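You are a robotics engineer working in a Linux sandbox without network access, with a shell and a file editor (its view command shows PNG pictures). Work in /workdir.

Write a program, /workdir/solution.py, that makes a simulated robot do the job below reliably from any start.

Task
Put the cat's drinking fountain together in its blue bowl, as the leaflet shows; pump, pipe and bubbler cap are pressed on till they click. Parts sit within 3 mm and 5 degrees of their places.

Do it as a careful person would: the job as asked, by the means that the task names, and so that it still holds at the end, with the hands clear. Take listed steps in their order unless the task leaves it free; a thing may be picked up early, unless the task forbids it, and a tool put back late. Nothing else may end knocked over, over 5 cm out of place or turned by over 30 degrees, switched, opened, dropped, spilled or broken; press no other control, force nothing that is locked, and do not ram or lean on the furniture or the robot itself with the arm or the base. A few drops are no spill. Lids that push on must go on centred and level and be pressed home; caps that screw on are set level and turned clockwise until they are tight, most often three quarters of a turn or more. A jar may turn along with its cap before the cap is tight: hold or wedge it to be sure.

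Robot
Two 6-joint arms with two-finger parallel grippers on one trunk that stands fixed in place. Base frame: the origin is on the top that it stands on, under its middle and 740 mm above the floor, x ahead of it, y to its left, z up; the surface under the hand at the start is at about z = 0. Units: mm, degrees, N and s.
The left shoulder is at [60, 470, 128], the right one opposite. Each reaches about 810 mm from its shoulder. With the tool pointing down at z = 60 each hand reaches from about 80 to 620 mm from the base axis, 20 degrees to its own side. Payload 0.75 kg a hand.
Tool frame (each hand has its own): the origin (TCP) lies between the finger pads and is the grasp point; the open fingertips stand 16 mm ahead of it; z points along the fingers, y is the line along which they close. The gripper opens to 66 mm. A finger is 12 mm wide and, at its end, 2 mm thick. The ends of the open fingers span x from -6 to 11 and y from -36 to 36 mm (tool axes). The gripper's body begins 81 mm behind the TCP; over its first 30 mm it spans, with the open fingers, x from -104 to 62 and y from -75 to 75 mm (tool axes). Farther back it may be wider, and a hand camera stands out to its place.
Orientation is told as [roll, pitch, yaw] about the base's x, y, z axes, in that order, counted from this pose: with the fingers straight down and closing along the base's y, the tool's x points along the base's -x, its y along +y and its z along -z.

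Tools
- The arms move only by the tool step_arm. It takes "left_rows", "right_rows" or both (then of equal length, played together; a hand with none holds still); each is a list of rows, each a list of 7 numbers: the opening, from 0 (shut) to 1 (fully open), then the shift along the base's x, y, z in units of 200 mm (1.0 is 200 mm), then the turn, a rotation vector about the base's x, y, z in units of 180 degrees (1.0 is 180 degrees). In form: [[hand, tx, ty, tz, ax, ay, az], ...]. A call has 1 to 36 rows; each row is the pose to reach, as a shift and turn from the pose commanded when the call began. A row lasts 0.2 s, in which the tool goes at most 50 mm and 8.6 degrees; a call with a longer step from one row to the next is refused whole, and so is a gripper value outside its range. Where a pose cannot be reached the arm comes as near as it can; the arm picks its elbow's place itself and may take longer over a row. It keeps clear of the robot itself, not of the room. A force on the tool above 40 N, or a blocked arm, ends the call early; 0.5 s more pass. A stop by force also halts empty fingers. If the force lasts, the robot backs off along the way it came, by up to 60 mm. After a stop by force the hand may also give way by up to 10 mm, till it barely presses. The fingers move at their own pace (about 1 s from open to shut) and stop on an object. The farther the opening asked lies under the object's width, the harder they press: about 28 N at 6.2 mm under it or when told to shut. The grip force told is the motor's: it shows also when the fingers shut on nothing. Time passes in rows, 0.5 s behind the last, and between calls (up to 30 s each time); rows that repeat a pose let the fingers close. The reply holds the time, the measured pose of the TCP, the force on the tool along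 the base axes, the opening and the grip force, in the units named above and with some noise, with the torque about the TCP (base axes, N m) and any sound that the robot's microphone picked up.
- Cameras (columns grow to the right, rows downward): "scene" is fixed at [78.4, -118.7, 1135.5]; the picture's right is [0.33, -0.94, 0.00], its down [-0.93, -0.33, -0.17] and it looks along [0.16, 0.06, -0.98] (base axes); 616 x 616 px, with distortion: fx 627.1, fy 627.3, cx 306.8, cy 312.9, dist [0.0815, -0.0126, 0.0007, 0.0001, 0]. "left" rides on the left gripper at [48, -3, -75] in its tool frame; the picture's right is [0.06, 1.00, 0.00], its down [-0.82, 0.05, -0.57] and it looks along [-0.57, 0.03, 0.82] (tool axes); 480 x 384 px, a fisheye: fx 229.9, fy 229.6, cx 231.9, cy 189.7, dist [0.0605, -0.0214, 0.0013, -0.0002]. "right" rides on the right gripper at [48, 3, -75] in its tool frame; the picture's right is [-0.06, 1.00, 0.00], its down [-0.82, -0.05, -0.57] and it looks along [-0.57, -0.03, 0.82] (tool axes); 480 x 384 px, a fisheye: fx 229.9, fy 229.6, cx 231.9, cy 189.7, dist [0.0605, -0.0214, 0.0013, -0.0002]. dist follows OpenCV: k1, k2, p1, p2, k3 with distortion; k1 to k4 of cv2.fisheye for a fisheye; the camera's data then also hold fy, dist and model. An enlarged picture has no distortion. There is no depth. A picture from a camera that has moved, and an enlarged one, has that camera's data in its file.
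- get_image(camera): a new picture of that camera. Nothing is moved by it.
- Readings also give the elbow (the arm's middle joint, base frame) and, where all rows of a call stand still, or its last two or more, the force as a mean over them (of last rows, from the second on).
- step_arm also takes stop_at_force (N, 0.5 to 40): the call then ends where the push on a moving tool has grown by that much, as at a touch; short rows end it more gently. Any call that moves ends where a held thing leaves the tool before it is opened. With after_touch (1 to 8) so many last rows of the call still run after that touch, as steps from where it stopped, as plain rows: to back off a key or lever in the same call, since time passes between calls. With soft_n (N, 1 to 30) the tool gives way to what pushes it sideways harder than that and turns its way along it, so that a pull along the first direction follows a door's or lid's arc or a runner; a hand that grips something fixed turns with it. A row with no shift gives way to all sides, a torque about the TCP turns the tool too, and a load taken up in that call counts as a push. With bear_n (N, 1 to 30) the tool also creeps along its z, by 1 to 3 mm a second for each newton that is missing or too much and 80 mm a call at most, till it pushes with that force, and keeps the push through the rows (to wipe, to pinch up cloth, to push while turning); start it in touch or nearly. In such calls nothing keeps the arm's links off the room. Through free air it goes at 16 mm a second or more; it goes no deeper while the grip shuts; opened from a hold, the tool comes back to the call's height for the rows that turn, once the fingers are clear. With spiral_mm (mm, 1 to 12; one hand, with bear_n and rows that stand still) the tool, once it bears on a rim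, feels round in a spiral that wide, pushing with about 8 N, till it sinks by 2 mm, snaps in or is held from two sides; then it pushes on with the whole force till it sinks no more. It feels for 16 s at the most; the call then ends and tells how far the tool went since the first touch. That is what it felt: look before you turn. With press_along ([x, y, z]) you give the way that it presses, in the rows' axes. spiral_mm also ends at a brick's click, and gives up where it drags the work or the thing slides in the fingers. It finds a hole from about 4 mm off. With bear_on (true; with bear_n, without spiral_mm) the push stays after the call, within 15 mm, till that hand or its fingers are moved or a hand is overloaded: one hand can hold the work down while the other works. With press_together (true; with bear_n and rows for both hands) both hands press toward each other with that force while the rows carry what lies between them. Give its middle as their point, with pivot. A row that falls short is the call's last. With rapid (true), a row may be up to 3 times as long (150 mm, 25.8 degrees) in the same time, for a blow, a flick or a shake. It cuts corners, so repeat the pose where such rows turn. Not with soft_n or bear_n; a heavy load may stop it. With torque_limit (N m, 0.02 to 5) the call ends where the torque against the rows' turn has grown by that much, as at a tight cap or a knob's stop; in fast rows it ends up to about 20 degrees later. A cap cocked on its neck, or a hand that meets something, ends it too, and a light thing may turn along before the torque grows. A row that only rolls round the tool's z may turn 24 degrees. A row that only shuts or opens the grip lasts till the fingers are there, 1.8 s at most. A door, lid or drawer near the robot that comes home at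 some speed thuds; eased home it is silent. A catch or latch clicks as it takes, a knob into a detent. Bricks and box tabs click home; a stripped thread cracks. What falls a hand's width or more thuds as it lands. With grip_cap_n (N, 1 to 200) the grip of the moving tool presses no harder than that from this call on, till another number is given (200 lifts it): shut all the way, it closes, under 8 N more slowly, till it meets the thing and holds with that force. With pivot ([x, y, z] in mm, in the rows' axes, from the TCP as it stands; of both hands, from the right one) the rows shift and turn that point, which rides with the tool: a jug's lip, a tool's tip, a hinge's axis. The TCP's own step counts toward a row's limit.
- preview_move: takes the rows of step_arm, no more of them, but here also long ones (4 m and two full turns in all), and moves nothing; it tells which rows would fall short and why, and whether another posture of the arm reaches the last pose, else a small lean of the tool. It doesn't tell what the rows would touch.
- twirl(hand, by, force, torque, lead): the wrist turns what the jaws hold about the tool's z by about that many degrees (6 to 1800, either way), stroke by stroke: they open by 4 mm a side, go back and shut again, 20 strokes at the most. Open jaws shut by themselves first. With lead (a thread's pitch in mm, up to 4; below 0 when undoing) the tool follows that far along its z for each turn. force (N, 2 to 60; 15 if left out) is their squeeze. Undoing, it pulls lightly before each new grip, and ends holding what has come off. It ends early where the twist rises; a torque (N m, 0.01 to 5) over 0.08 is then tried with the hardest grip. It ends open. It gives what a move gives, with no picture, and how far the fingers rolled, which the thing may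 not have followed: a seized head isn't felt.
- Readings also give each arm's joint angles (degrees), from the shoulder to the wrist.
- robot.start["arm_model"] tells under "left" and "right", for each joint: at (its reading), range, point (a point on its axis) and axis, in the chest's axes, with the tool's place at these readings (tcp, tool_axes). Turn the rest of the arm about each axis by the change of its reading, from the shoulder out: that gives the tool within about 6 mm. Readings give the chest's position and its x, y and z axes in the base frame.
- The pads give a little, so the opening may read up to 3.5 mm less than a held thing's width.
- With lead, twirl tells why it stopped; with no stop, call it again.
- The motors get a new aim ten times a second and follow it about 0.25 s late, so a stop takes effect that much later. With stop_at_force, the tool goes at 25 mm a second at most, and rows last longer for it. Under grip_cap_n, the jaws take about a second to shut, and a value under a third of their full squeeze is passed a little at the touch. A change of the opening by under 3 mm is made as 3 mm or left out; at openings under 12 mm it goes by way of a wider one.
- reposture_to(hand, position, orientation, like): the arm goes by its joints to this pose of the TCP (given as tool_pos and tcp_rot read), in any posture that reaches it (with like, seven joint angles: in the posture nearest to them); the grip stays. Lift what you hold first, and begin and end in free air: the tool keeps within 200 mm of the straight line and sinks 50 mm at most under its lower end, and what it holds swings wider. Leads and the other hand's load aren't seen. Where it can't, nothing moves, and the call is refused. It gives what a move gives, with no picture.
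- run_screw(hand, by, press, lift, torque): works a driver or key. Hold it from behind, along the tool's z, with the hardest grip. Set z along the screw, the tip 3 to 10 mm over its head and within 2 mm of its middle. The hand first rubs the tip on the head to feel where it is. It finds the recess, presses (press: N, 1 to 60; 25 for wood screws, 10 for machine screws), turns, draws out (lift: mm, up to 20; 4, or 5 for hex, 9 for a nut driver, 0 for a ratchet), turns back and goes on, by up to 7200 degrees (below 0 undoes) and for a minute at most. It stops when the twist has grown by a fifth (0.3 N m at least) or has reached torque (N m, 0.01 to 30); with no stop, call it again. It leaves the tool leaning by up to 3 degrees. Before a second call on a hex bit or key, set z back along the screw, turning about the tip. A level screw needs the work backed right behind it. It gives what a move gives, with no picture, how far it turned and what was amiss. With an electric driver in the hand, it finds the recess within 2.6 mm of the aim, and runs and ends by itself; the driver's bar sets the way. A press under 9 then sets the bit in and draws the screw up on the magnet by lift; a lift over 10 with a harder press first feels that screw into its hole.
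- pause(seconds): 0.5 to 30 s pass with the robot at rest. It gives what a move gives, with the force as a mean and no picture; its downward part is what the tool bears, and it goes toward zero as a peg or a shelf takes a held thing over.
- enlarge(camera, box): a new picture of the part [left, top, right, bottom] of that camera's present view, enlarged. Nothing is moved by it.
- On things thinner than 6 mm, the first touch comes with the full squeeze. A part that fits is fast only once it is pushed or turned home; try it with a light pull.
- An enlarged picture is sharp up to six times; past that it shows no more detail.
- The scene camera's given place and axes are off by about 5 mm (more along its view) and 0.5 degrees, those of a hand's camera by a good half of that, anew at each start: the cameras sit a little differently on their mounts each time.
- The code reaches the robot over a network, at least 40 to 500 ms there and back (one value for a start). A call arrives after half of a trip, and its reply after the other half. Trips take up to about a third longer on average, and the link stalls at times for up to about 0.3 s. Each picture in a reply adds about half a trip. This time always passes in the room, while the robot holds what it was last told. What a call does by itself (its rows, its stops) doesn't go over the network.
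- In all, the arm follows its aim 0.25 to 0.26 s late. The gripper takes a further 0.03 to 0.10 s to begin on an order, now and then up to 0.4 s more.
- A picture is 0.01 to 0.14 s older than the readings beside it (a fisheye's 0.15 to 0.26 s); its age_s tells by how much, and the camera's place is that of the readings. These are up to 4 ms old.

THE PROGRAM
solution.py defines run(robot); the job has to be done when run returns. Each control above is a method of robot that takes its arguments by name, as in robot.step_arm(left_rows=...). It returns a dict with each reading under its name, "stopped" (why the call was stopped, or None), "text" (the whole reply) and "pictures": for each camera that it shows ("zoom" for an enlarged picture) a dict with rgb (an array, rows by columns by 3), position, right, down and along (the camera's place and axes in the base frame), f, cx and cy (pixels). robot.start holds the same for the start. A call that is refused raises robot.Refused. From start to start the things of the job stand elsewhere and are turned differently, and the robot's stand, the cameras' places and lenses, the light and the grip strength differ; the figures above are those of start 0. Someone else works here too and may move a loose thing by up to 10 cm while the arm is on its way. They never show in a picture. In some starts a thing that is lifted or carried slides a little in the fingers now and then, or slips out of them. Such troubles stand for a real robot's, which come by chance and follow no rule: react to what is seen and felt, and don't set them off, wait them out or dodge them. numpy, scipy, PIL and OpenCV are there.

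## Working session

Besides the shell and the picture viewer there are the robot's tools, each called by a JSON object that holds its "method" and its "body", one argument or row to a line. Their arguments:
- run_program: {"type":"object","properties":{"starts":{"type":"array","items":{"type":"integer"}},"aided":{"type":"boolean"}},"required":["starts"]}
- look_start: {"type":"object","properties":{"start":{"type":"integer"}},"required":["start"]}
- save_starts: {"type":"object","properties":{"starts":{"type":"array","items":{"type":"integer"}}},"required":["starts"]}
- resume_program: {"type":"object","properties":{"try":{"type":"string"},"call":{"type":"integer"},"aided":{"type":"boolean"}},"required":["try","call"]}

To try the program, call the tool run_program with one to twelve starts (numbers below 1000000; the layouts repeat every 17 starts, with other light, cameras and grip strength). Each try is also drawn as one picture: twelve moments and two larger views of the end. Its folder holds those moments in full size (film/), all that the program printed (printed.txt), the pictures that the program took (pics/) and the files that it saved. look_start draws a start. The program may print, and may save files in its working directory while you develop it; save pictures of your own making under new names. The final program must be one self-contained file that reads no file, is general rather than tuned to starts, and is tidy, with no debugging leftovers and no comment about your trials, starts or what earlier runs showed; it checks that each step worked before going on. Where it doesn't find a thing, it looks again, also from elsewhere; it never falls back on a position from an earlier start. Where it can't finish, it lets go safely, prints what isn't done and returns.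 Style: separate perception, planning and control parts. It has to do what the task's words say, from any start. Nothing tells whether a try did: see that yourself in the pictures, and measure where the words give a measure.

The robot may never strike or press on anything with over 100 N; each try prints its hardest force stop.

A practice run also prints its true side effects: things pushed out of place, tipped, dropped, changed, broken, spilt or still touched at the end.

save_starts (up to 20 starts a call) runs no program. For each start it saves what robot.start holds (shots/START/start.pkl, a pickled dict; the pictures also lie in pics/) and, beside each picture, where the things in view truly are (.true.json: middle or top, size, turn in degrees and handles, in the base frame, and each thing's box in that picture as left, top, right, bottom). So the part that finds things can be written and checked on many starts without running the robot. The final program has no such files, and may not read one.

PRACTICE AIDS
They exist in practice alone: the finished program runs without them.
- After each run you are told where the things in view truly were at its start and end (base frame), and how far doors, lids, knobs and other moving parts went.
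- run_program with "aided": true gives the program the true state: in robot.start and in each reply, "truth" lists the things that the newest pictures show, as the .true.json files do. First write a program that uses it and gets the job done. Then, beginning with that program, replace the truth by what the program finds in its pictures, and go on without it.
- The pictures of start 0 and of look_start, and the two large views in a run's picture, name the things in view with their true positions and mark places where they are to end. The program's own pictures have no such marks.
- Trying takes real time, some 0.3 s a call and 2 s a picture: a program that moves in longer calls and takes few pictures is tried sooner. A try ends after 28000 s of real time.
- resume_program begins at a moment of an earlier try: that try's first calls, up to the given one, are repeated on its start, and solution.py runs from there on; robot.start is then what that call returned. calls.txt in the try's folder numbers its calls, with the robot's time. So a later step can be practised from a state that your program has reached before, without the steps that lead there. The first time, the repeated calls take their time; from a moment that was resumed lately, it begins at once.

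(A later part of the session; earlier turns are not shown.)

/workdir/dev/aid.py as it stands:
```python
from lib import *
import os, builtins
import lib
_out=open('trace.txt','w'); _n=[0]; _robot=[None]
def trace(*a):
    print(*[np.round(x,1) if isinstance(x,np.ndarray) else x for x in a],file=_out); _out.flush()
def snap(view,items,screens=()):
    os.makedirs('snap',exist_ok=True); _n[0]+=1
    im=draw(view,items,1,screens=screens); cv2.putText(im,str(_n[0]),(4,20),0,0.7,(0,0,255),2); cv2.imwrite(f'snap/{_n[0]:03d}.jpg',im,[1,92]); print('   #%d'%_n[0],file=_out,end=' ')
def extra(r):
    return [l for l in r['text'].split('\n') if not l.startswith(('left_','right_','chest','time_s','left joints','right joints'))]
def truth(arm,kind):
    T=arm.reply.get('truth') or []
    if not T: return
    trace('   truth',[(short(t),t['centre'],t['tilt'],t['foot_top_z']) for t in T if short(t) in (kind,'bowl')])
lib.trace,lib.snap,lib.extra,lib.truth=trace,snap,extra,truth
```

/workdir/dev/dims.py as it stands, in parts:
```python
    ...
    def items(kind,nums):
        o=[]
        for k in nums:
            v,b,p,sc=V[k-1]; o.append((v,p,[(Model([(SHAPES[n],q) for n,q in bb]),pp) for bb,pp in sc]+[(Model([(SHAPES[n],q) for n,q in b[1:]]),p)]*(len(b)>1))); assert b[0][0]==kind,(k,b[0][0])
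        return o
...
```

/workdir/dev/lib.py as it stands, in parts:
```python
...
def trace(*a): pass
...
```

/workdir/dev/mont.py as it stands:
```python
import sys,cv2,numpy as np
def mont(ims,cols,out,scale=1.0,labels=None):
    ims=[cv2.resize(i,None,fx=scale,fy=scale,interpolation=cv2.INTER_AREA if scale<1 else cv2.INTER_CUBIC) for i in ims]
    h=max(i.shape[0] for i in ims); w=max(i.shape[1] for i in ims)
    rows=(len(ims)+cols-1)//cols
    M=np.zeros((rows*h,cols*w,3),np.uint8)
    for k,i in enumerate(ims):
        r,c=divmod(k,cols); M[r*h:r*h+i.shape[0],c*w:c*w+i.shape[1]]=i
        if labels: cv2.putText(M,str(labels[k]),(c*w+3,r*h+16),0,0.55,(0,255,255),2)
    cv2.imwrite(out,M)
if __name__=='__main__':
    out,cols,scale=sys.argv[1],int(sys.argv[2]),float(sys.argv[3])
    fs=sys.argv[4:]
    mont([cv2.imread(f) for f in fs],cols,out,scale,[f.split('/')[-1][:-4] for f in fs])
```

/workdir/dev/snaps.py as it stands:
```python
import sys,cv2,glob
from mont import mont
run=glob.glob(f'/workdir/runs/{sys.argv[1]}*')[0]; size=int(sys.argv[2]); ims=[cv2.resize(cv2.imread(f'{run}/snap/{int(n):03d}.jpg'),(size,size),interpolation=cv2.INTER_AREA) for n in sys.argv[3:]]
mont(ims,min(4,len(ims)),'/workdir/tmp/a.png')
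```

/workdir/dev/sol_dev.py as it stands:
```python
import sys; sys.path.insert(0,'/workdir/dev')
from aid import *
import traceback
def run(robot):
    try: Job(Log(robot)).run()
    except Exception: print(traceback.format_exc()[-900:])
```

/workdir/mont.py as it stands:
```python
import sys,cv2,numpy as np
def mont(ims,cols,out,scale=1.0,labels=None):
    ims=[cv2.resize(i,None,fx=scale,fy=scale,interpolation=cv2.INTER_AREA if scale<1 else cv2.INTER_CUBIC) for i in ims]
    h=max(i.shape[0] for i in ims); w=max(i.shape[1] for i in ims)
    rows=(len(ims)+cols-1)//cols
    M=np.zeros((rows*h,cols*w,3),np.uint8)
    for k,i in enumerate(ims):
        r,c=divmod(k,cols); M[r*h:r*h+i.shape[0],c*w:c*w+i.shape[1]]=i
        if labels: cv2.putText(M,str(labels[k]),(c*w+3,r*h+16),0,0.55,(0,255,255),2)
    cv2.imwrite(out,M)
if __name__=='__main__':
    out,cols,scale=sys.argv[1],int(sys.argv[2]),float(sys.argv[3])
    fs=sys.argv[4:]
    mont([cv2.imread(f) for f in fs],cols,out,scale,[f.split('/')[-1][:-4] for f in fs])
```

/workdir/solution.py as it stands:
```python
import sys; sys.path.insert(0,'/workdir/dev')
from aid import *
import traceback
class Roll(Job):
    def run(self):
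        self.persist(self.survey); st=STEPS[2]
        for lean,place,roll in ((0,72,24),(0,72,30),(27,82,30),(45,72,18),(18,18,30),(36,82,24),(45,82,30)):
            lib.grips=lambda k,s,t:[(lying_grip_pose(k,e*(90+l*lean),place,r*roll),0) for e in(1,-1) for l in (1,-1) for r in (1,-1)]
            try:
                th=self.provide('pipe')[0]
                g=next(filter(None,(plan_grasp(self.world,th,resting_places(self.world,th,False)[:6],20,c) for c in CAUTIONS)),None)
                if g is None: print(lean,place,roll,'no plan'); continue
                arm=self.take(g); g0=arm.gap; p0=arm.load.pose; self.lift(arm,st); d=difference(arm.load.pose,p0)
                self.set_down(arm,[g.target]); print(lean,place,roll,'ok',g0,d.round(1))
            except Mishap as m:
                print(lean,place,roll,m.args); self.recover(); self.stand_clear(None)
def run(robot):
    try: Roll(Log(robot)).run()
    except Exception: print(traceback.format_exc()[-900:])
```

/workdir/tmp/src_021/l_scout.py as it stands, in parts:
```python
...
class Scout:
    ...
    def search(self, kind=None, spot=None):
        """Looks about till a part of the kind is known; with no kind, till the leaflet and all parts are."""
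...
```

```bash
cd /workdir && for s in 1606 44; do awk '/=====/{n++} n==2||n==3' runs/023_start$s/trace.txt | grep -v travel | cut -c1-150 | head -22; echo; done; grep -h -A1 "set down" runs/023_*/trace.txt | grep -v '^--' | paste - - | cut -c1-190
```

```text
===== pipe left -90 0.3 67.1
   #59 fit pipe 0.73 363 [ 2.1  0.8  1.1  0.  -0.2  0.9] [505.6 351.2  13.4]
at 14 [ 1.4 -1.6  0.8 -0.7  0.2 -0.3]
   #60 fit pipe 0.79 356 [-1.2 -0.6 -0.2  0.   0.1 -0.5] [503.3 350.4  12. ]
at 0 [-0.2 -0.6  0.  -0.9 -0.2 -0.9]
gap 16.4 32.2
   #61 load pipe 0.75 0.75 1 341 [ 1.   0.8  0.1 -0.1 -0.4  0.5] 16.4
set down [ 0.4  0.6  0.1 -0.   0.1 -0.5]
   #62 fit pipe 0.31 298 [4.7 8.5 0.2 0.1 0.1 4.6] [504.5 214.8  12.5]
   #63 fit pipe 0.30 295 [7.4 6.9 0.8 0.  0.  4.5] [507.1 213.3  13. ]
   #64 fit bowl 0.70 228 [-0.8 -0.6 -0.2  0.2 -0.  -0. ] [339.2 -40.1  -0. ]
   #65 fit tray 0.69 446 [-0.6 -0.1 -0.   0.  -0.   0.2] [294.2 364.6  -0.1]
   #66 fit sleeve 0.78 73 [ 0.1 -0.8 -2.9  0.2 -0.2 -0. ] [322.1 130.4  -2.9]
   #67 fit pump 0.62 106 [-1.6 -0.7 -8.   0.4  0.   0. ] [216.8 154.8  -8. ]
   #68 fit pod 0.73 52 [-1.2 -2.  -4.4  0.2  0.   0. ] [164.9 -14.5  -4.4]
   #69 fit pod 0.77 50 [-1.4 -3.2 -5.4 -0.  -0.  -0. ] [183.4 -82.9  -5.4]
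   #70 fit ring 0.66 71 [ 0.1 -0.2 -0.2  0.3 -0.  -0. ] [376.  227.4  -0.2]
   #71 fit pod 0.69 43 [-0.1 -5.9 -7.1  0.3 -0.1  0. ] [ 280.4 -188.    -7.1]
   #72 fit pump 0.66 88 [ 0.3 -0.1 -0.6 -0.  -0.1 -0. ] [218.7 155.3  -0.6]
   #73 fit pod 0.78 55 [ 0.3 -1.6 -3.3  0.1  0.1  0. ] [166.5 -14.1  -3.3]
   #74 fit pod 0.70 51 [ 0.7 -1.4 -2.6 -0.   0.2  0. ] [185.5 -81.1  -2.6]
   #75 fit ring 0.70 71 [ 0.7 -0.  -1.1  0.  -0.  -0. ] [376.7 227.5  -1.1]

===== pipe left -90 0.3 66.6
   #60 fit pipe 0.78 369 [0.5 1.4 0.5 0.2 0.2 0.4] [408.8 160.5  12.8]
at 14 [ 0.2 -1.   0.6 -0.3  0.2 -0. ]
   #61 fit pipe 0.81 352 [-1.6 -0.7 -0.   0.   0.  -0.3] [407.5 159.5  12.2]
at 0 [ 0.6 -0.5  0.5 -0.4 -0.6 -0.7]
gap 16.6 24.0
   #62 load pipe 0.64 0.64 1 342 [ 0.2 -0.2  0.3 -0.1 -0.1 -0.1] 16.6
set down [ 1.6  1.3 -0.   0.1 -0.4  1.6]
   #63 fit pipe 0.29 287 [ 3.6  3.3  0.4 -0.  -0.1  2.2] [408.1 158.4  12.6]
   #64 fit pipe 0.28 260 [16.6 -7.6  0.9  0.  -0.   2.2] [421.1 147.6  13.1]
   #65 fit bowl 0.70 351 [-0.2  0.2 -0.6  0.2 -0.1 -0. ] [256.3 -21.2  -0.5]
   #66 fit tray 0.67 357 [-0.3 -0.3 -0.9 -0.  -0.   0.1] [204.3 296.8  -1. ]
   #67 fit pod 0.76 58 [ 0.1 -0.6 -2.3  0.2 -0.2 -0. ] [340.2 131.1  -2.4]
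   #68 fit pod 0.70 40 [-1.7 -2.2 -4.3  0.2 -0.1 -0. ] [111.1 -61.5  -4.2]
   #69 fit pod 0.73 48 [-2.9 -6.9 -8.   0.3 -0.1  0. ] [ 123.6 -193.1   -8. ]
   #70 fit cap 0.78 39 [ 0.2  3.   2.5 -0.5 -0.3 -0. ] [ 242.2 -238.7    2.5]
   #71 fit ring 0.65 70 [-0.7 -0.3  1.8  0.2 -0.1  0. ] [383.5 -22.1   1.8]
   #72 fit cup 0.57 53 [ 0.2 -1.5 -2.6 -0.4  0.2  0. ] [ 400.9 -429.1   -2.6]
   #73 fit pipe 0.78 241 [-1.8  1.2  0.5  0.1  0.1 -0.7] [421.1 174.2  12.7]
   #74 fit pipe 0.61 276 [-2.6  2.1  3.  -1.9 -2.3 -0.4] [351.2 231.   15.2]
FOUND pipe True [421.3 174.2  12.2]
===== pipe left -60 1.4 94.8

set down [ 0.  -0.2  0.6 -0.5 -0.4 -0.5]	   #58 fit pipe 0.77 241 [-0.5 -1.2  1.5 -0.  -0.3  0.3] [503.4 349.9  13.7]
set down [ 0.4  0.6  0.1 -0.   0.1 -0.5]	   #62 fit pipe 0.31 298 [4.7 8.5 0.2 0.1 0.1 4.6] [504.5 214.8  12.5]
set down [-0.6 -3.4  0.2 -1.3  0.5 -1.5]	   #82 fit pipe 0.74 226 [-0.1  0.1 -0.7  0.   0.   1.6] [504.4 354.4  11.5]
set down [ 1.1 -1.3 -0.8  0.3  0.4  0.8]	   #86 fit pipe 0.91 251 [ 0.3 -0.2  0.8 -0.1 -0.1 -0.8] [455.  254.2  13. ]
set down [-0.5  0.7 -0.2 -0.5  0.9 -1.2]	   #90 fit pipe 0.79 201 [ 0.   0.1  0.2 -0.  -0.1  1. ] [503.4 301.9  12.4]
set down [-0.6 -2.5 -0.1 -0.5  0.1  0.3]	   #94 fit pipe 0.81 229 [ 0.1  0.5  0.1 -0.  -0.2 -0.2] [504.6 353.9  12.3]
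set down [ 2.8  1.4 -0.4  0.6 -0.1  1.5]	   #98 fit pipe 0.91 237 [ 0.2 -0.   0.9 -0.1 -0.1 -1.5] [453.2 251.7  13.1]
set down [ 1.7  0.5 -0.5  0.3 -0.1  1.9]	   #59 fit pipe 0.78 343 [ 4.7  4.7  0.9  0.1  0.  -0.5] [409.  160.7  13.1]
set down [ 1.6  1.3 -0.   0.1 -0.4  1.6]	   #63 fit pipe 0.29 287 [ 3.6  3.3  0.4 -0.  -0.1  2.2] [408.1 158.4  12.6]
set down [ 0.5 -0.2 -0.3 -2.2 -0.7 -1.2]	   #78 fit pipe 0.76 334 [0.7 0.3 0.6 0.1 0.1 2.1] [406.3 156.9  12.8]
set down [ 0.6 -0.4  0.  -0.6 -0.9 -2.3]	   #82 fit pipe 0.77 366 [-0.4  0.3  0.4  0.1  0.1  2.1] [406.9 204.4  12.6]
set down [-0.6 -0.1 -0.1  0.2 -0.1  1.4]	   #86 fit pipe 0.87 220 [ 0.1 -0.3  0.5  0.   0.  -1.5] [408.6 203.5  12.7]
set down [-0.1 -0.4 -0.1 -0.3 -0.2  0.3]	   #90 fit pipe 0.85 223 [ 0.  -0.1  0.  -0.  -0.1 -0.3] [367.8 347.3  12.3]
set down [ 0.2  0.4 -0.6  0.1  0.8 -1.9]	   #94 fit pipe 0.88 253 [ 0.6  0.3 -0.1 -0.  -0.1  2.4] [368.2 347.4  12.1]
set down [ 0.6  1.2 -1.   0.8 -0.5  3.8]	   #63 fit pipe 0.42 351 [ 1.3  9.2  0.6  0.2  0.4 -1.9] [502.2 262.6  12.8]
set down [-1.5  0.1 -0.5 -0.8  0.2 -0.2]	   #67 fit pipe 0.80 304 [-1.3 -0.2  0.   0.3  0.4  0.3] [452.7 157.9  12.3]
set down [ 0.2  0.4 -0.2 -2.1 -1.   0.7]	   #71 fit pipe 0.76 317 [-0.1  0.8 -0.1  0.3  0.4  0.3] [452.6 158.2  12.2]
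set down [ 0.2  0.8  0.6 -0.4 -0.7 -2.4]	   #75 fit pipe 0.75 365 [-0.2  0.2  0.1  0.2  0.2  2.6] [360.8 201.   12.3]
set down [ 0.4  0.5 -0.6 -0.   0.8 -1.2]	   #79 fit pipe 0.81 210 [-0.2  0.2 -0.  -0.1 -0.1  1. ] [360.6 201.3  12.2]
set down [ 0.2 -0.4  0.4 -0.3 -0.6 -0. ]	   #83 fit pipe 0.83 234 [ 0.1  0.3  0.3 -0.1 -0.2  0.2] [316.5 247.6  12.5]
set down [-0.1  0.1 -0.3  0.1  0.2  0.1]	   #87 fit pipe 0.91 249 [-0.3 -0.7  0.5 -0.1 -0.1 -0.4] [271.7 291.6  12.7]
```

```bash
cd /workdir && cp dev/sol_dev.py solution.py; awk '/===== pipe/{p=1} /===== tray/{p=0} p' runs/021_start1101/trace.txt | grep -v -e travel -e ' fit pod' -e 'fit cap' -e 'fit cup' -e 'fit ring' -e 'fit dish' -e 'fit tray' | cut -c1-150 | head -60; echo; awk '/===== pipe/{p=1} /===== tray/{p=0} p' runs/021_start1909/trace.txt | grep -v -e travel -e ' fit pod' -e 'fit cap' -e 'fit cup' -e 'fit ring' -e 'fit dish' -e 'fit tray' | cut -c1-150 | head -60
```

```text
===== pipe left -99 0.7 164.5
   #82 fit pipe 0.76 270 [-0.9  0.6  0.6 -0.1 -0.   0.1] [456.5 302.7  12.8]
at 14 [-0.6  0.4 -1.3  0.2 -0.1  0.5]
   #83 fit pipe 0.75 251 [ 0.3 -0.4  0.7 -0.2 -0.   0. ] [457.  302.   12.9]
at 0 [ 0.4 -0.1  0.5 -0.2 -1.2  0.6]
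gap 16.9 31.0
   #84 load pipe 0.83 0.83 1 153 [ 0.6  0.1  0.2 -0.6  0.4 -0. ] 16.9
set down [ 0.8  0.  -0.7  0.4  0.4 -0.1]
   #85 fit pipe 0.72 265 [ 1.8  3.  -0.   0.   0.   0.7] [410.8 254.4  12.2]
===== pipe left -75 3.4 191.7
   #86 fit pipe 0.69 365 [0.4 0.2 0.6 0.  0.1 0.1] [410.9 254.   12.8]
at 14 [ 0.9 -0.2  0.3  0.  -0.5  0.7]
   #87 fit pipe 0.76 403 [-0.2  0.7 -0.1  0.1  0.2  0.1] [410.7 254.5  12.1]
at 0 [-0.2 -0.  -0.  -0.4 -1.3 -0.1]
gap 16.5 30.6
   #88 load pipe 0.13 0.21 12 362 [ 2.6  2.9  0.3 -0.1  0.4  2.6] 16.5
set down [-1.9  1.6 -3.7 -0.2 -0.2  0.7]
   #89 fit pipe 0.74 385 [0.1 1.6 0.2 0.2 0.2 0. ] [412.7 254.4  12.4]
MISHAP ('the part could not be made out in the fingers', None)
===== pipe left -75 3.4 220.7
   #90 fit pipe 0.73 369 [-0.2 -0.2 -0.1  0.1  0.2  0. ] [412.6 253.7  12.1]
at 14 [-0.6 -0.8  0.2 -0.2  0.2 -0.2]
   #91 fit pipe 0.75 403 [-0.1  0.1  0.2  0.1  0.1  0. ] [412.5 253.9  12.4]
at 0 [ 0.4  0.7  0.6 -0.5 -1.   0. ]
gap 16.5 30.8
   !! left stopped in row 6 (left hand): the held thing left the tool; the commanded pose is now the measured one None 0.0
MISHAP ('the pipe left the fingers', array([351.83, 290.41,  74.35]))
   #95 fit pipe 0.67 297 [ 0.2 -0.2 -0.4 -0.4 -0.7 -1.6] [409.8 257.9  11.8]
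   #96 fit pipe 0.45 313 [ 1.4  2.7  2.4 -0.5 -0.9 -1.6] [333.5 304.6  14.6]
FOUND pipe True [409.6 258.   12.2]
===== pipe left -75 3.5 241.1
   #97 fit pipe 0.71 369 [-0.3 -0.1  0.6  0.1  0.2  0. ] [409.3 257.9  12.8]
at 14 [ 0.1  0.3 -0.6 -0.2 -0.1  0.3]
   #98 fit pipe 0.75 402 [-0.6  0.3  0.4  0.1  0.2  0. ] [409.1 258.   12.6]
at 0 [ 0.8  0.3  0.5 -0.7 -1.3  0. ]
gap 16.5 31.2
   #99 load pipe 0.72 0.71 1 369 [ 0.1  0.9 -0.   0.1  0.2  0.5] 16.5
   #100 load pipe 0.73 0.73 1 140 [-2.7 -4.7  0.  -3.4  2.1 -0.1] 16.5
   #101 fit bowl 0.63 318 [-0.8  0.9  0.2 -0.1  0.2 -0. ] [355.1  -9.2   0.2]
   #102 load pipe 0.80 0.81 1 138 [-0.2 -0.1  0.2 -0.1  0.1  0. ] 16.5
   #103 fit bowl 0.63 291 [-0.3 -0.3 -0.  -0.2 -0.  -0. ] [355.2  -9.6  -0. ]
aligned [ 0.2 -0.   1.   1.9 -0.3  1.7]
   truth [('bowl', [360.0, -11.0, 40.0], 0, [0.0, 80.0]), ('pipe', [360.0, -10.0, 103.0], 2, [58.0, 149.0])]
entered [-0.3  0.2  0.2  2.3  0.2  1.9] [1.3, -0.5, 2.1] 16.5
pushed 7 {} [2.5, -3.3, 8.1] [-0.08, -0.03, -0.01] [-0.8 -0.  -1.7  2.1 -0.7  1.3]
   !! left None snap 16.5
pushed 14 {'snap': 1} [2.0, -1.8, 16.2] [-0.02, -0.04, -0.03] [ 0.1  1.6 -0.4  2.1 -1.7  0.6]
home [ 0.6  2.2 -0.7  2.3 -2.1  0.2] [3.9, -3.5, 2.0] 16.5
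   #104 fit bowl 0.63 1103 [ 1.1 -1.1 -0.2 -0.  -0.2 -0. ] [356.1 -10.5  -0.2]
     locate 0 0 0.79 160 [  -0.3    0.4   43.4    0.1   -0.3 -120. ]
     locate 0 1 0.80 162 [  -0.4    0.5   44.     0.1   -0.5 -120. ]
     locate 0 2 0.56 167 [  -1.2    1.6   53.7   -0.     0.6 -120. ]
   #105 inspect 0.85 0 [  -0.3    0.4   43.4    0.1   -0.3 -120. ]
   truth [('bowl', [360.0, -11.0, 40.0], 0, [0.0, 80.0]), ('pipe', [360.0, -11.0, 87.0], 0, [42.0, 132.0])]

===== pipe left -63 0.9 125.8
   #75 fit pipe 0.75 351 [-1.6 -0.5  0.3  0.3  0.   0. ] [525.4 283.7  12.6]
at 14 [-1.  -0.5 -1.2  0.3  0.   0. ]
   #76 fit pipe 0.69 426 [-0.2  0.2 -0.3  0.3  0.  -0. ] [525.6 284.2  12. ]
at 0 [ 0.4 -0.1  0.1  0.1 -0.5  1.1]
gap 16.8 32.6
   #77 load pipe 0.66 0.56 1 390 [-0.9 -0.9  0.3  0.2  0.1 -1.1] 16.8
   #78 load pipe 0.56 0.56 12 145 [ 33.5   9.9   8.1   8.4 -29.2  -0. ] 16.5
MISHAP ('the pipe has turned in the fingers', None)
   #79 load pipe 0.53 0.53 12 198 [ 54.3  -0.7  22.9  -0.3 -42.4   0.3] 16.3
MISHAP ('the pipe has turned in the fingers', None)
   #80 load pipe 0.58 0.58 1 146 [-0.8  0.4 -6.  -0.3 -0.1  0.1] 16.3
   #81 fit bowl 0.62 720 [-0.4  0.3 -0.1 -0.   0.   0. ] [314.2   2.6  -0. ]
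   #82 load pipe 0.75 0.75 1 137 [ 0.9 -1.3 -8.9 -1.  -0.7 -0. ] 16.3
   #83 fit bowl 0.60 703 [ 1.5 -1.3  2.9 -0.3 -0.3 -0. ] [315.8   1.3   3.1]
aligned [ 1.4 -0.6 -0.4  0.9  1.   4.9]
   truth [('bowl', [315.0, 6.0, 40.0], 0, [0.0, 80.0]), ('pipe', [315.0, 5.0, 103.0], 0, [58.0, 148.0])]
entered [-0.6  1.6 -1.9  0.6  0.6  1.6] [-2.5, 4.9, -1.0] 16.3
pushed 7 {} [0.4, 0.4, 6.2] [0.01, 0.02, 0.05] [-0.8  1.4 -3.2  0.3  0.5  1.4]
   !! left None snap 16.3
pushed 14 {'snap': 1} [-0.7, -0.6, 17.9] [0.17, 0.14, 0.03] [-0.5  1.4 -2.3  0.3  0.4  1.4]
home [-0.2  0.6 -2.3  0.1  0.3  1.3] [0.8, -1.7, 0.4] 16.3
   #84 fit bowl 0.62 1071 [-1.5  1.9 -0.3 -0.   0.  -0. ] [314.1   3.4  -0.1]
     locate 0 0 0.75 163 [ -0.3   0.7  43.7  -0.3   0.2 120. ]
     locate 0 1 0.76 165 [ -0.4   0.9  44.4  -0.5   0.2 120. ]
     locate 0 2 0.67 167 [  0.1  -0.   46.7  -2.3   1.3 120. ]
   #85 inspect 0.81 0 [ -0.3   0.7  43.7  -0.3   0.2 120. ]
   truth [('bowl', [315.0, 6.0, 40.0], 0, [0.0, 80.0]), ('pipe', [315.0, 6.0, 87.0], 0, [42.0, 132.0])]
```

```bash
cd /workdir/dev && python snaps.py 021_start1909 380 77 78 79 80 82 && cp ../tmp/a.png ../tmp/b.png && python snaps.py 021_start1101 380 87 88 89 99 100; grep -n "" ../runs/021_start1909/calls.txt | sed -n 100,135p | cut -c1-140
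```

```text
100:100 148.2 s step_arm
101:101 150.0 s step_arm
102:102 150.1 s enlarge
103:103 153.0 s step_arm
104:104 154.3 s step_arm
105:105 156.1 s step_arm
106:106 156.3 s enlarge
107:107 159.2 s step_arm
108:108 160.4 s step_arm
109:109 164.7 s step_arm
110:110 164.9 s enlarge
111:111 166.4 s step_arm
112:112 167.3 s step_arm
113:113 167.4 s enlarge
114:114 168.7 s step_arm
115:115 169.6 s step_arm
116:116 170.5 s step_arm
117:117 171.3 s step_arm
118:118 172.1 s step_arm
119:119 172.9 s step_arm
120:120 173.9 s step_arm
121:121 175.1 s step_arm
122:122 177.0 s step_arm
123:123 178.8 s step_arm
124:124 180.6 s step_arm
125:125 182.1 s step_arm
126:126 183.7 s step_arm
127:127 184.9 s step_arm
128:128 185.1 s enlarge
129:129 189.8 s step_arm
130:130 190.0 s enlarge
131:131 192.2 s step_arm
132:132 192.3 s enlarge
133:133 193.7 s step_arm
134:134 194.6 s step_arm
135:135 195.4 s step_arm
```

View /workdir/tmp/b.png

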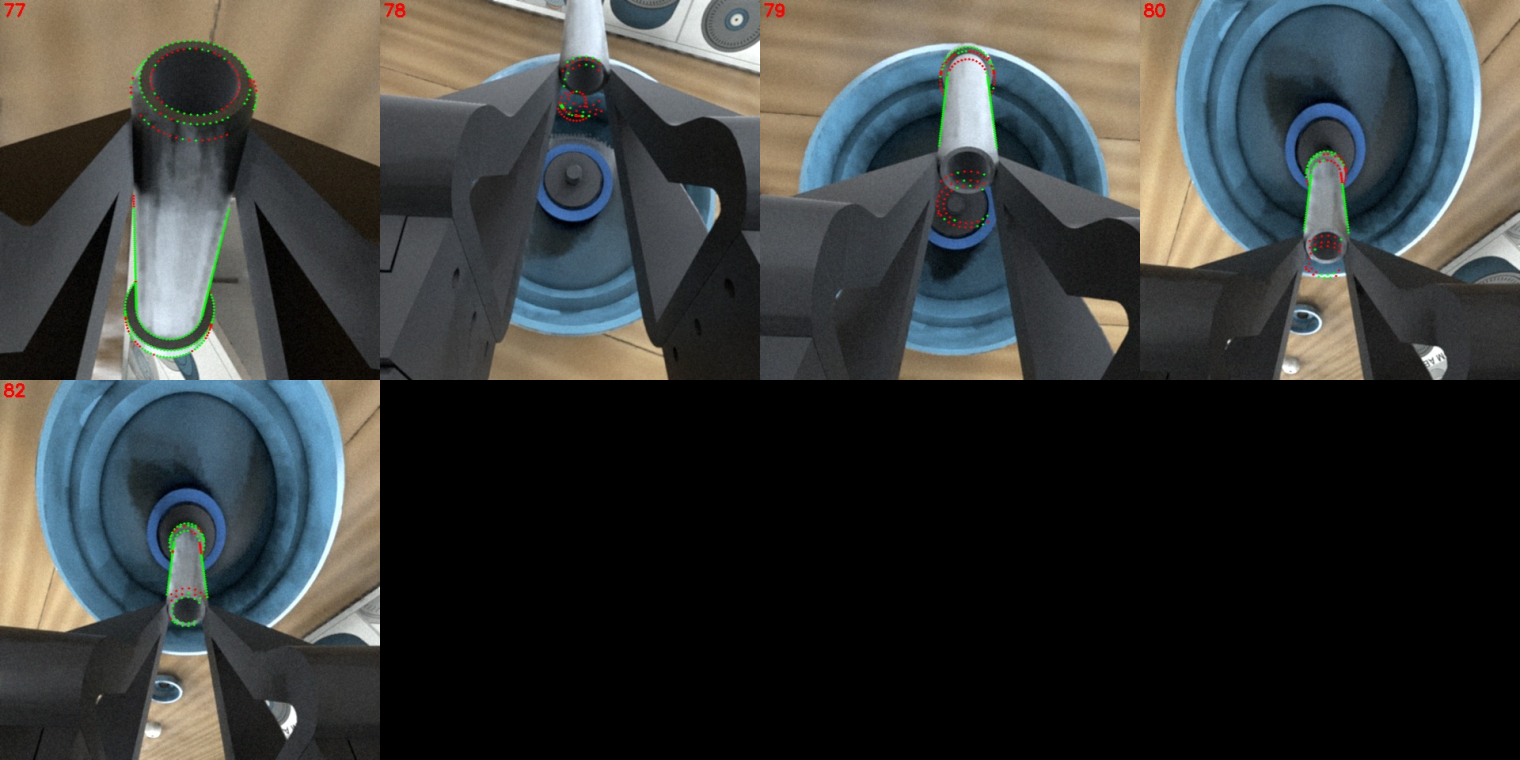

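View /workdir/tmp/a.png

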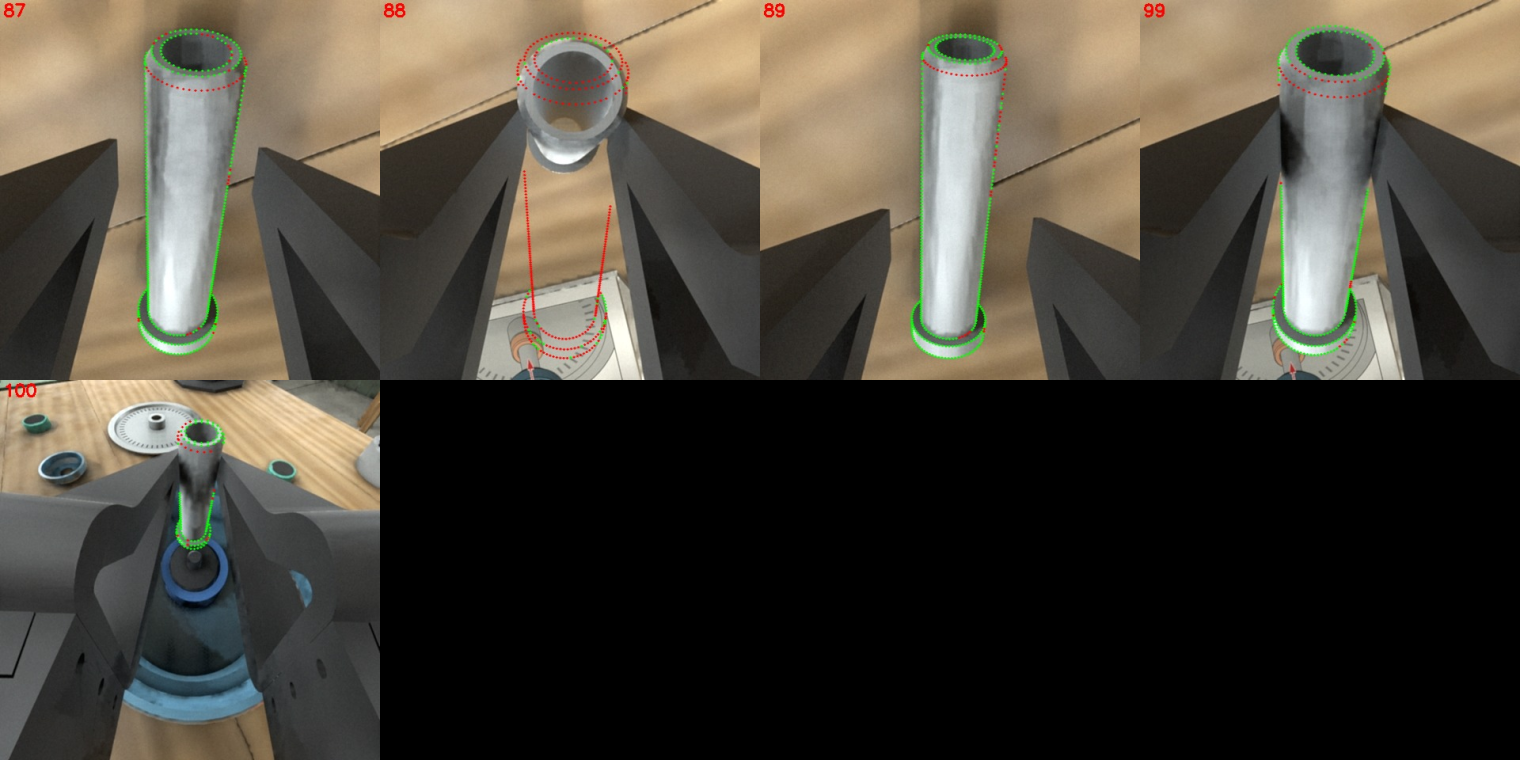

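```bash
cd /workdir && grep -H -B1 "left the fingers" runs/01[0-9]_*/trace.txt runs/02*/trace.txt | grep -v '^--' | paste - - | sed -E 's#runs/([0-9a-z_]+)/trace.txt.#\1 #; s#runs/[0-9a-z_]+/trace.txt.##; s/the commanded pose is now the measured one//' | cut -c1-230; python - <<'E'
import glob,re,numpy as np,collections
S=collections.defaultdict(list)
for f in glob.glob('runs/018*/trace.txt')+glob.glob('runs/02[012]*/trace.txt'):
    for l in open(f):
        m=re.search(r'#(\d+) load (\w+) ([\d.]+) ([\d.]+) (\d+) (\d+) \[(.*)\]',l)
        if m:
            d=np.array(m[7].split(),float); S[m[2]].append(float(m[3]))
            if (np.abs(d[:3]).max()>4.5 or np.abs(d[3:5]).max()>7) and m[2]!='sleeve': print(f[5:-10],l.strip())
for k,v in S.items(): print(k,len(v),np.percentile(v,[0,3,10,50,90]).round(2))
E
```

```text
011_start34    !! left stopped in row 6 (left hand): the held thing left the tool;  None 45.6	MISHAP ('the sleeve left the fingers', array([100.99,  89.37,  82.17]))
011_start38    !! left stopped in row 6 (left hand): the held thing left the tool;  None 0.0	MISHAP ('the tray left the fingers', array([248.31, 367.12,  82.4 ]))
011_start38    !! left stopped in row 4 (left hand): the held thing left the tool;  None 27.5	MISHAP ('the ring left the fingers', array([303.31,  28.61, 125.06]))
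012_start36    #140 load ring 0.05 0.05 639 [ 0.8  0.5  0.6 -0.8 -0.  -0. ] 30.9	MISHAP ('the ring left the fingers', array([366.4 , -75.91,  76.8 ]))
012_start36    #146 load ring 0.05 0.04 628 [-0.3 -0.5 -0.7 -0.4  0.1 -0. ] 30.9	MISHAP ('the ring left the fingers', array([368.33, -74.95,  76.64]))
012_start36    #152 load ring 0.03 0.06 633 [ 0.6 -0.1  0.1 -0.4  0.8 -0. ] 30.9	MISHAP ('the ring left the fingers', array([363.57, -77.59,  72.21]))
012_start36    #158 load ring 0.05 0.05 602 [ 0.1  0.6  0.6 -0.8  0.7 -0. ] 30.9	MISHAP ('the ring left the fingers', array([365.8 , -76.47,  76.95]))
012_start36    #164 load ring 0.05 0.06 620 [-0.6  1.2  1.  -2.  -0.4  0. ] 30.9	MISHAP ('the ring left the fingers', array([362.35, -79.45,  74.13]))
012_start36    #170 load ring 0.04 0.04 605 [ 0.   1.   1.2 -1.3 -0.7 -0. ] 30.9	MISHAP ('the ring left the fingers', array([361.1 , -79.01,  74.97]))
012_start36    #176 load ring 0.04 0.05 612 [-0.5  0.8  0.7 -2.5 -0.6  0. ] 30.9	MISHAP ('the ring left the fingers', array([356.87, -79.07,  72.94]))
012_start36    #182 load ring 0.05 0.04 633 [ 0.4 -0.1 -0.1  0.2  0.7  0. ] 30.9	MISHAP ('the ring left the fingers', array([357.56, -76.18,  76.02]))
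012_start39    !! right stopped in row 5 (right hand): the held thing left the tool;  None 0.0	MISHAP ('the pump left the fingers', array([163.89, -32.61,  84.92]))
012_start39    !! left stopped in row 5 (left hand): the held thing left the tool;  None 0.0	MISHAP ('the tray left the fingers', array([247.66, 379.59,  81.58]))
012_start39    #158 load ring 0.25 0.24 660 [ 1.4 -0.6 -1.2 -1.6 -0.9  0. ] 29.5	MISHAP ('the ring left the fingers', array([304.22, 162.83,  73.9 ]))
012_start40    #70 load sleeve 0.09 0.17 453 [ 1.  -0.2  0.7  0.5  2.4 -0. ] 56.9	MISHAP ('the sleeve left the fingers', array([288.36, 212.8 ,  83.34]))
012_start41    #145 load ring 0.25 0.27 667 [ 0.8 -0.2 -1.  -1.5  0.3  0. ] 29.6	MISHAP ('the ring left the fingers', array([ 61.22, 268.33,  72.8 ]))
012_start41    #149 load ring 0.26 0.28 662 [-0.3 -0.2 -0.6 -1.3 -0.6  0. ] 29.6	MISHAP ('the ring left the fingers', array([ 61.18, 269.2 ,  73.17]))
015_start48    !! left stopped in row 6 (left hand): the held thing left the tool;  None 0.0	MISHAP ('the pipe left the fingers', array([201.08, 206.25,  73.43]))
015_start48    !! left stopped in row 6 (left hand): the held thing left the tool;  None 0.0	MISHAP ('the pipe left the fingers', array([197.94, 180.71,  71.39]))
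015_start49    #70 load sleeve 0.05 0.14 1 457 [-0.8 -0.4  0.7 -0.7  1.3  0.1] 55.7	MISHAP ('the sleeve left the fingers', array([190.62, 154.89,  82.82]))
018_start60    #67 load sleeve 0.08 0.15 1 461 [ 0.4 -1.5  1.2 -1.3 -1.7 -0.1] 55.4	MISHAP ('the sleeve left the fingers', array([98.5 , 89.5 , 80.66]))
018_start60    #80 load sleeve 0.07 0.10 1 464 [-0.2 -1.3 -0.8 -0.5 -0.2  0.3] 55.4	MISHAP ('the sleeve left the fingers', array([95.07, 90.46, 79.83]))
020_start61    !! left stopped in row 6 (left hand): the held thing left the tool;  None 0.0	MISHAP ('the pipe left the fingers', array([246.41, 150.32,  73.94]))
021_start1101    !! left stopped in row 6 (left hand): the held thing left the tool;  None 0.0	MISHAP ('the pipe left the fingers', array([351.83, 290.41,  74.35]))
021_start1404    !! left stopped in row 5 (left hand): the held thing left the tool;  None 1.1	MISHAP ('the pump left the fingers', array([467.49, 353.06,  81.66]))
021_start1404    !! right stopped in row 5 (right hand): the held thing left the tool;  None 0.0	MISHAP ('the cup left the fingers', array([ 421.72, -305.15,  115.34]))
021_start1505    !! right stopped in row 6 (right hand): the held thing left the tool;  None 0.0	MISHAP ('the dish left the fingers', array([ 312.62, -184.87,   75.32]))
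021_start1909    !! right stopped in row 5 (right hand): the held thing left the tool;  None 0.0	MISHAP ('the dish left the fingers', array([ 293.44, -403.93,   73.93]))
021_start1909    !! left stopped in row 2 (left hand): the held thing left the tool;  None 30.7	MISHAP ('the ring left the fingers', array([314.99,   1.04, 154.58]))
018_start58 #150 load ring 0.53 0.50 1 611 [ 0.3 -0.6  1.  -8.4 -2.5 -0.2] 30.1
018_start67 #106 load tray 0.77 0.77 1 795 [ 0.3 -0.7 -5.  -0.6 -0.2  2.5] 29.0
018_start67 #161 load ring 0.36 0.36 1 656 [ 1.4 -1.5  0.2 -7.5 -7.2 -1.1] 31.4
018_start65 #148 load ring 0.47 0.32 1 629 [ 0.2 -0.2  2.9 -8.2 -6.2  0.7] 31.3
018_start65 #151 load ring 0.42 0.32 1 616 [-0.   0.7  1.3  8.7  2.7  0.3] 31.6
018_start65 #154 load ring 0.47 0.37 1 558 [-2.2  3.5  6.6 13.7 10.3 -0.9] 31.3
018_start59 #151 load ring 0.50 0.43 1 608 [ -0.   -0.3   1.8 -11.7  -5.2   4.6] 30.4
018_start64 #99 load tray 0.61 0.61 12 826 [ -0.   -4.8  -1.3 -14.6   1.6  -1.2] 29.3
018_start61 #124 load dish 0.69 0.69 1 385 [  3.8   2.1   0.8   9.2 -17.    0.1] 31.0
018_start61 #149 load cup 0.72 0.73 1 496 [ 0.7  0.8 -5.1 -0.4 -0.7  0. ] 55.4
018_start57 #92 load tray 0.68 0.68 12 1157 [  5.9   0.1   1.2  -0.6 -19.7  -2.2] 28.8
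018_start57 #154 load ring 0.55 0.57 1 680 [ 0.3 -0.5  1.5 -8.3 -6.  -4.6] 28.8
018_start62 #145 load ring 0.43 0.39 1 623 [-0.1  0.3  2.6 -8.6 -2.7 -0.9] 29.6
021_start1202 #153 load ring 0.46 0.37 1 627 [-0.5  1.2  3.1 -8.2 -5.4  0.1] 30.6
020_start57 #116 load tray 0.69 0.69 12 1147 [  5.8  -0.2   1.7  -0.9 -20.5  -3. ] 28.8
021_start1303 #143 load ring 0.58 0.40 1 587 [-0.5  1.8  2.2 11.6  2.5 -0.6] 29.7
021_start1909 #78 load pipe 0.56 0.56 12 145 [ 33.5   9.9   8.1   8.4 -29.2  -0. ] 16.5
021_start1909 #79 load pipe 0.53 0.53 12 198 [ 54.3  -0.7  22.9  -0.3 -42.4   0.3] 16.3
021_start1909 #80 load pipe 0.58 0.58 1 146 [-0.8  0.4 -6.  -0.3 -0.1  0.1] 16.3
021_start1909 #82 load pipe 0.75 0.75 1 137 [ 0.9 -1.3 -8.9 -1.  -0.7 -0. ] 16.3
021_start1909 #156 load dish 0.69 0.69 1 348 [-0.1 -0.2 -6.9 -0.1 -0.3  0. ] 31.0
021_start1101 #100 load pipe 0.73 0.73 1 140 [-2.7 -4.7  0.  -3.4  2.1 -0.1] 16.5
021_start1101 #108 load tray 0.62 0.47 1 808 [-0.1 -2.7 -0.  -8.5  1.3  0.3] 29.1
021_start1101 #138 load pod 0.87 0.87 1 202 [-0.3 -0.  -6.4 -0.2  0.4  0. ] 38.0
022_start1606 #141 load ring 0.62 0.62 1 663 [  0.2  -1.    0.9 -12.3  -4.5  -1. ] 29.5
021_start1808 #95 load tray 0.75 0.75 12 1097 [  6.3   0.    0.8  -0.1 -21.3  -2.8] 28.9
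020_start61 #160 load dish 0.70 0.70 1 385 [  3.    1.7   0.4   9.3 -16.1   0.1] 31.0
021_start1404 #142 load dish 0.74 0.74 1 395 [  3.1   1.7   0.7   9.4 -16.1   0. ] 31.0
021_start1404 #158 load ring 0.48 0.39 1 601 [ 0.1  0.3  2.3 10.6 -6.  -2.7] 29.9
pump 91 [0.53 0.56 0.6  0.69 0.76]
sleeve 156 [0.07 0.57 0.68 0.79 0.86]
pipe 98 [0.13 0.58 0.66 0.76 0.82]
tray 85 [0.56 0.59 0.6  0.69 0.75]
pod 263 [0.64 0.7  0.72 0.77 0.84]
dish 93 [0.64 0.66 0.69 0.75 0.81]
ring 145 [0.24 0.4  0.45 0.62 0.75]
cup 88 [0.64 0.66 0.7  0.75 0.8 ]
cap 85 [0.71 0.73 0.75 0.84 0.93]
```

```bash
cd /workdir && awk '/===== cup/{p=1} /===== cap/{p=0} p' runs/021_start1404/trace.txt | grep -v -e ' fit pod' -e 'fit cap'  -e 'fit ring' -e 'fit dish' -e 'fit tray' | cut -c1-150 | head -24; echo; awk '/===== ring/{p=1} /===== cup/{p=0} p' runs/021_start1909/trace.txt | grep -v -e squeeze -e ' fit pod' -e 'fit cap' -e 'fit cup' -e 'fit dish' -e 'fit tray' | cut -c1-170 | head -50
```

```text
===== cup right 6 0.1 479.2
travel right 2 [ 1.2 -0.5  0.8  0.1 -0.4 -0.1]
   #161 fit cup 0.84 744 [ 0.7  0.4  0.1 -0.   0.2 -0. ] [ 399.4 -425.6    0.1]
at 14 [-0.4 -0.5 -0.1 -0.1 -0.4 -0.1]
   #162 fit cup 0.83 751 [ 0.6  0.3 -0.3 -0.   0.   0. ] [ 400.  -425.4   -0.3]
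at 0 [-0.3  0.8  0.3  0.3 -1.5 -0.4]
gap 55.8 31.6
   #163 load cup 0.80 0.80 1 696 [-0.3 -0.   0.4 -0.1  0.2 -0. ] 55.8
   !! right stopped in row 5 (right hand): the held thing left the tool; the commanded pose is now the measured one None 0.0
MISHAP ('the cup left the fingers', array([ 421.72, -305.15,  115.34]))
travel right 2 [ 0.3 -0.5  0.6 -0.   0.  -0.2]
   #164 fit bowl 0.68 236 [-1.4  0.5 -0.1  0.2  0.   0. ] [254.2 -19.7   0.2]
   #166 fit sleeve 0.41 367 [  0.9   0.1 -10.5  -0.2  -0.4   0. ] [ 416.3 -351.6  -10.5]
   #167 fit cup 0.75 537 [ 0.6  2.7  0.1  0.  -0.   0. ] [ 415.5 -351.1    0.1]
FOUND cup True [ 415.5 -351.1    0. ]
===== cup right 6 0.1 501.4
travel right 2 [ 0.5 -0.7 -0.9  0.1 -0.1 -0. ]
   #168 fit cup 0.81 743 [-0.1 -0.  -0.6  0.  -0.   0. ] [ 415.4 -351.2   -0.6]
at 14 [ 0.3 -0.3  0.4  0.1 -0.3 -0.2]
   #169 fit cup 0.81 747 [ 0.9 -0.2 -0.8 -0.1  0.1  0. ] [ 416.2 -351.4   -0.8]
at 0 [ 0.2 -0.   0.3  0.5 -1.1 -0.2]
gap 55.8 31.8
   #170 load cup 0.79 0.79 1 692 [-0.  -0.1  0.9 -0.1 -0.  -0. ] 55.8
travel right 2 [-1.5  1.6 -1.   0.2 -0.1  0.1]

===== ring left 12 1.0 431.0
travel right 2 [-1.8  0.   1.   0.1  0.  -0.1]
travel left 2 [-0.3 -0.6  1.7  0.3 -0.2 -0. ]
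   #164 fit ring 0.52 648 [ 0.2 -0.4  0.7 -0.2 -0.3 -0. ] [304.6 163.9   0.7]
at 14 [ 0.7  0.7  0.4 -0.1 -0.1  0.1]
   #165 fit ring 0.53 755 [-0.1  0.4  0.1 -0.2 -0.2 -0. ] [304.5 164.3   0.1]
at 0 [ 1.3  1.1 -0.8 -1.1 -0.6 -0.4]
pinch 30.6 29.6 2.5
gap 29.6 2.5
   #166 load ring 0.53 0.46 1 689 [ 1.2 -0.4 -0.5 -0.3  0.1  0.1] 29.6
travel left 3 [ 0.7 -0.8 -0.8  0.  -0.   0. ]
travel left 3 [-0.3  0.4  1.   0.  -0.  -0.2]
   #167 load ring 0.70 0.68 1 249 [ 0.3 -0.5 -1.1 -0.9 -0.9 -0.3] 29.6
   #168 fit bowl 0.63 404 [ 0.1 -0.7 -0.2 -0.3  0.1  0. ] [314.7   0.8  -0.1]
   #169 load ring 0.67 0.66 1 213 [ 0.1 -0.3 -0.3 -0.4  0.3 -0.1] 29.6
   #170 fit bowl 0.68 401 [-0.3  0.3 -0.1 -0.1 -0.1 -0. ] [314.5   1.6   0.1]
aligned [-0.4 -0.  -0.7 -0.3 -0.1  0.8]
   truth [('bowl', [315.0, 6.0, 40.0], 0, [0.0, 80.0]), ('ring', [314.0, 6.0, 144.0], 2, [138.0, 149.0])]
   #171 load ring 0.56 0.52 1 671 [-0.2  0.5  1.3 -0.7 -1.3  0.2] 29.6
entered [-1.3 -0.3 -6.4 -0.2  0.6 -1.4] [-2.3, 4.9, 1.8] 29.6
   !! left stopped in row 2 (left hand): the held thing left the tool; the commanded pose is now the measured one None 30.7
MISHAP ('the ring left the fingers', array([314.99,   1.04, 154.58]))
travel left 2 [-0.5  0.7  4.9 -0.4 -0.   0.2]
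   #172 fit bowl 0.68 722 [ 0.3 -0.4  0.2 -0.2  0.1  0. ] [314.8   1.3   0.4]
     locate 0 0 0.70 133 [  0.4   0.   94.3  -0.1   0.2 -60. ]
     locate 0 1 0.29 211 [  0.5  -0.1 140.6  -1.3   0.3 -60. ]
     locate 0 2 0.28 203 [ -0.2  -2.9 134.9   8.5   2.5 -59.9]
   #173 inspect 0.76 0 [  0.4   0.   94.3  -0.1   0.2 -60. ]
   truth [('bowl', [315.0, 6.0, 40.0], 0, [0.0, 80.0]), ('ring', [315.0, 5.0, 100.0], 0, [95.0, 105.0])]
```

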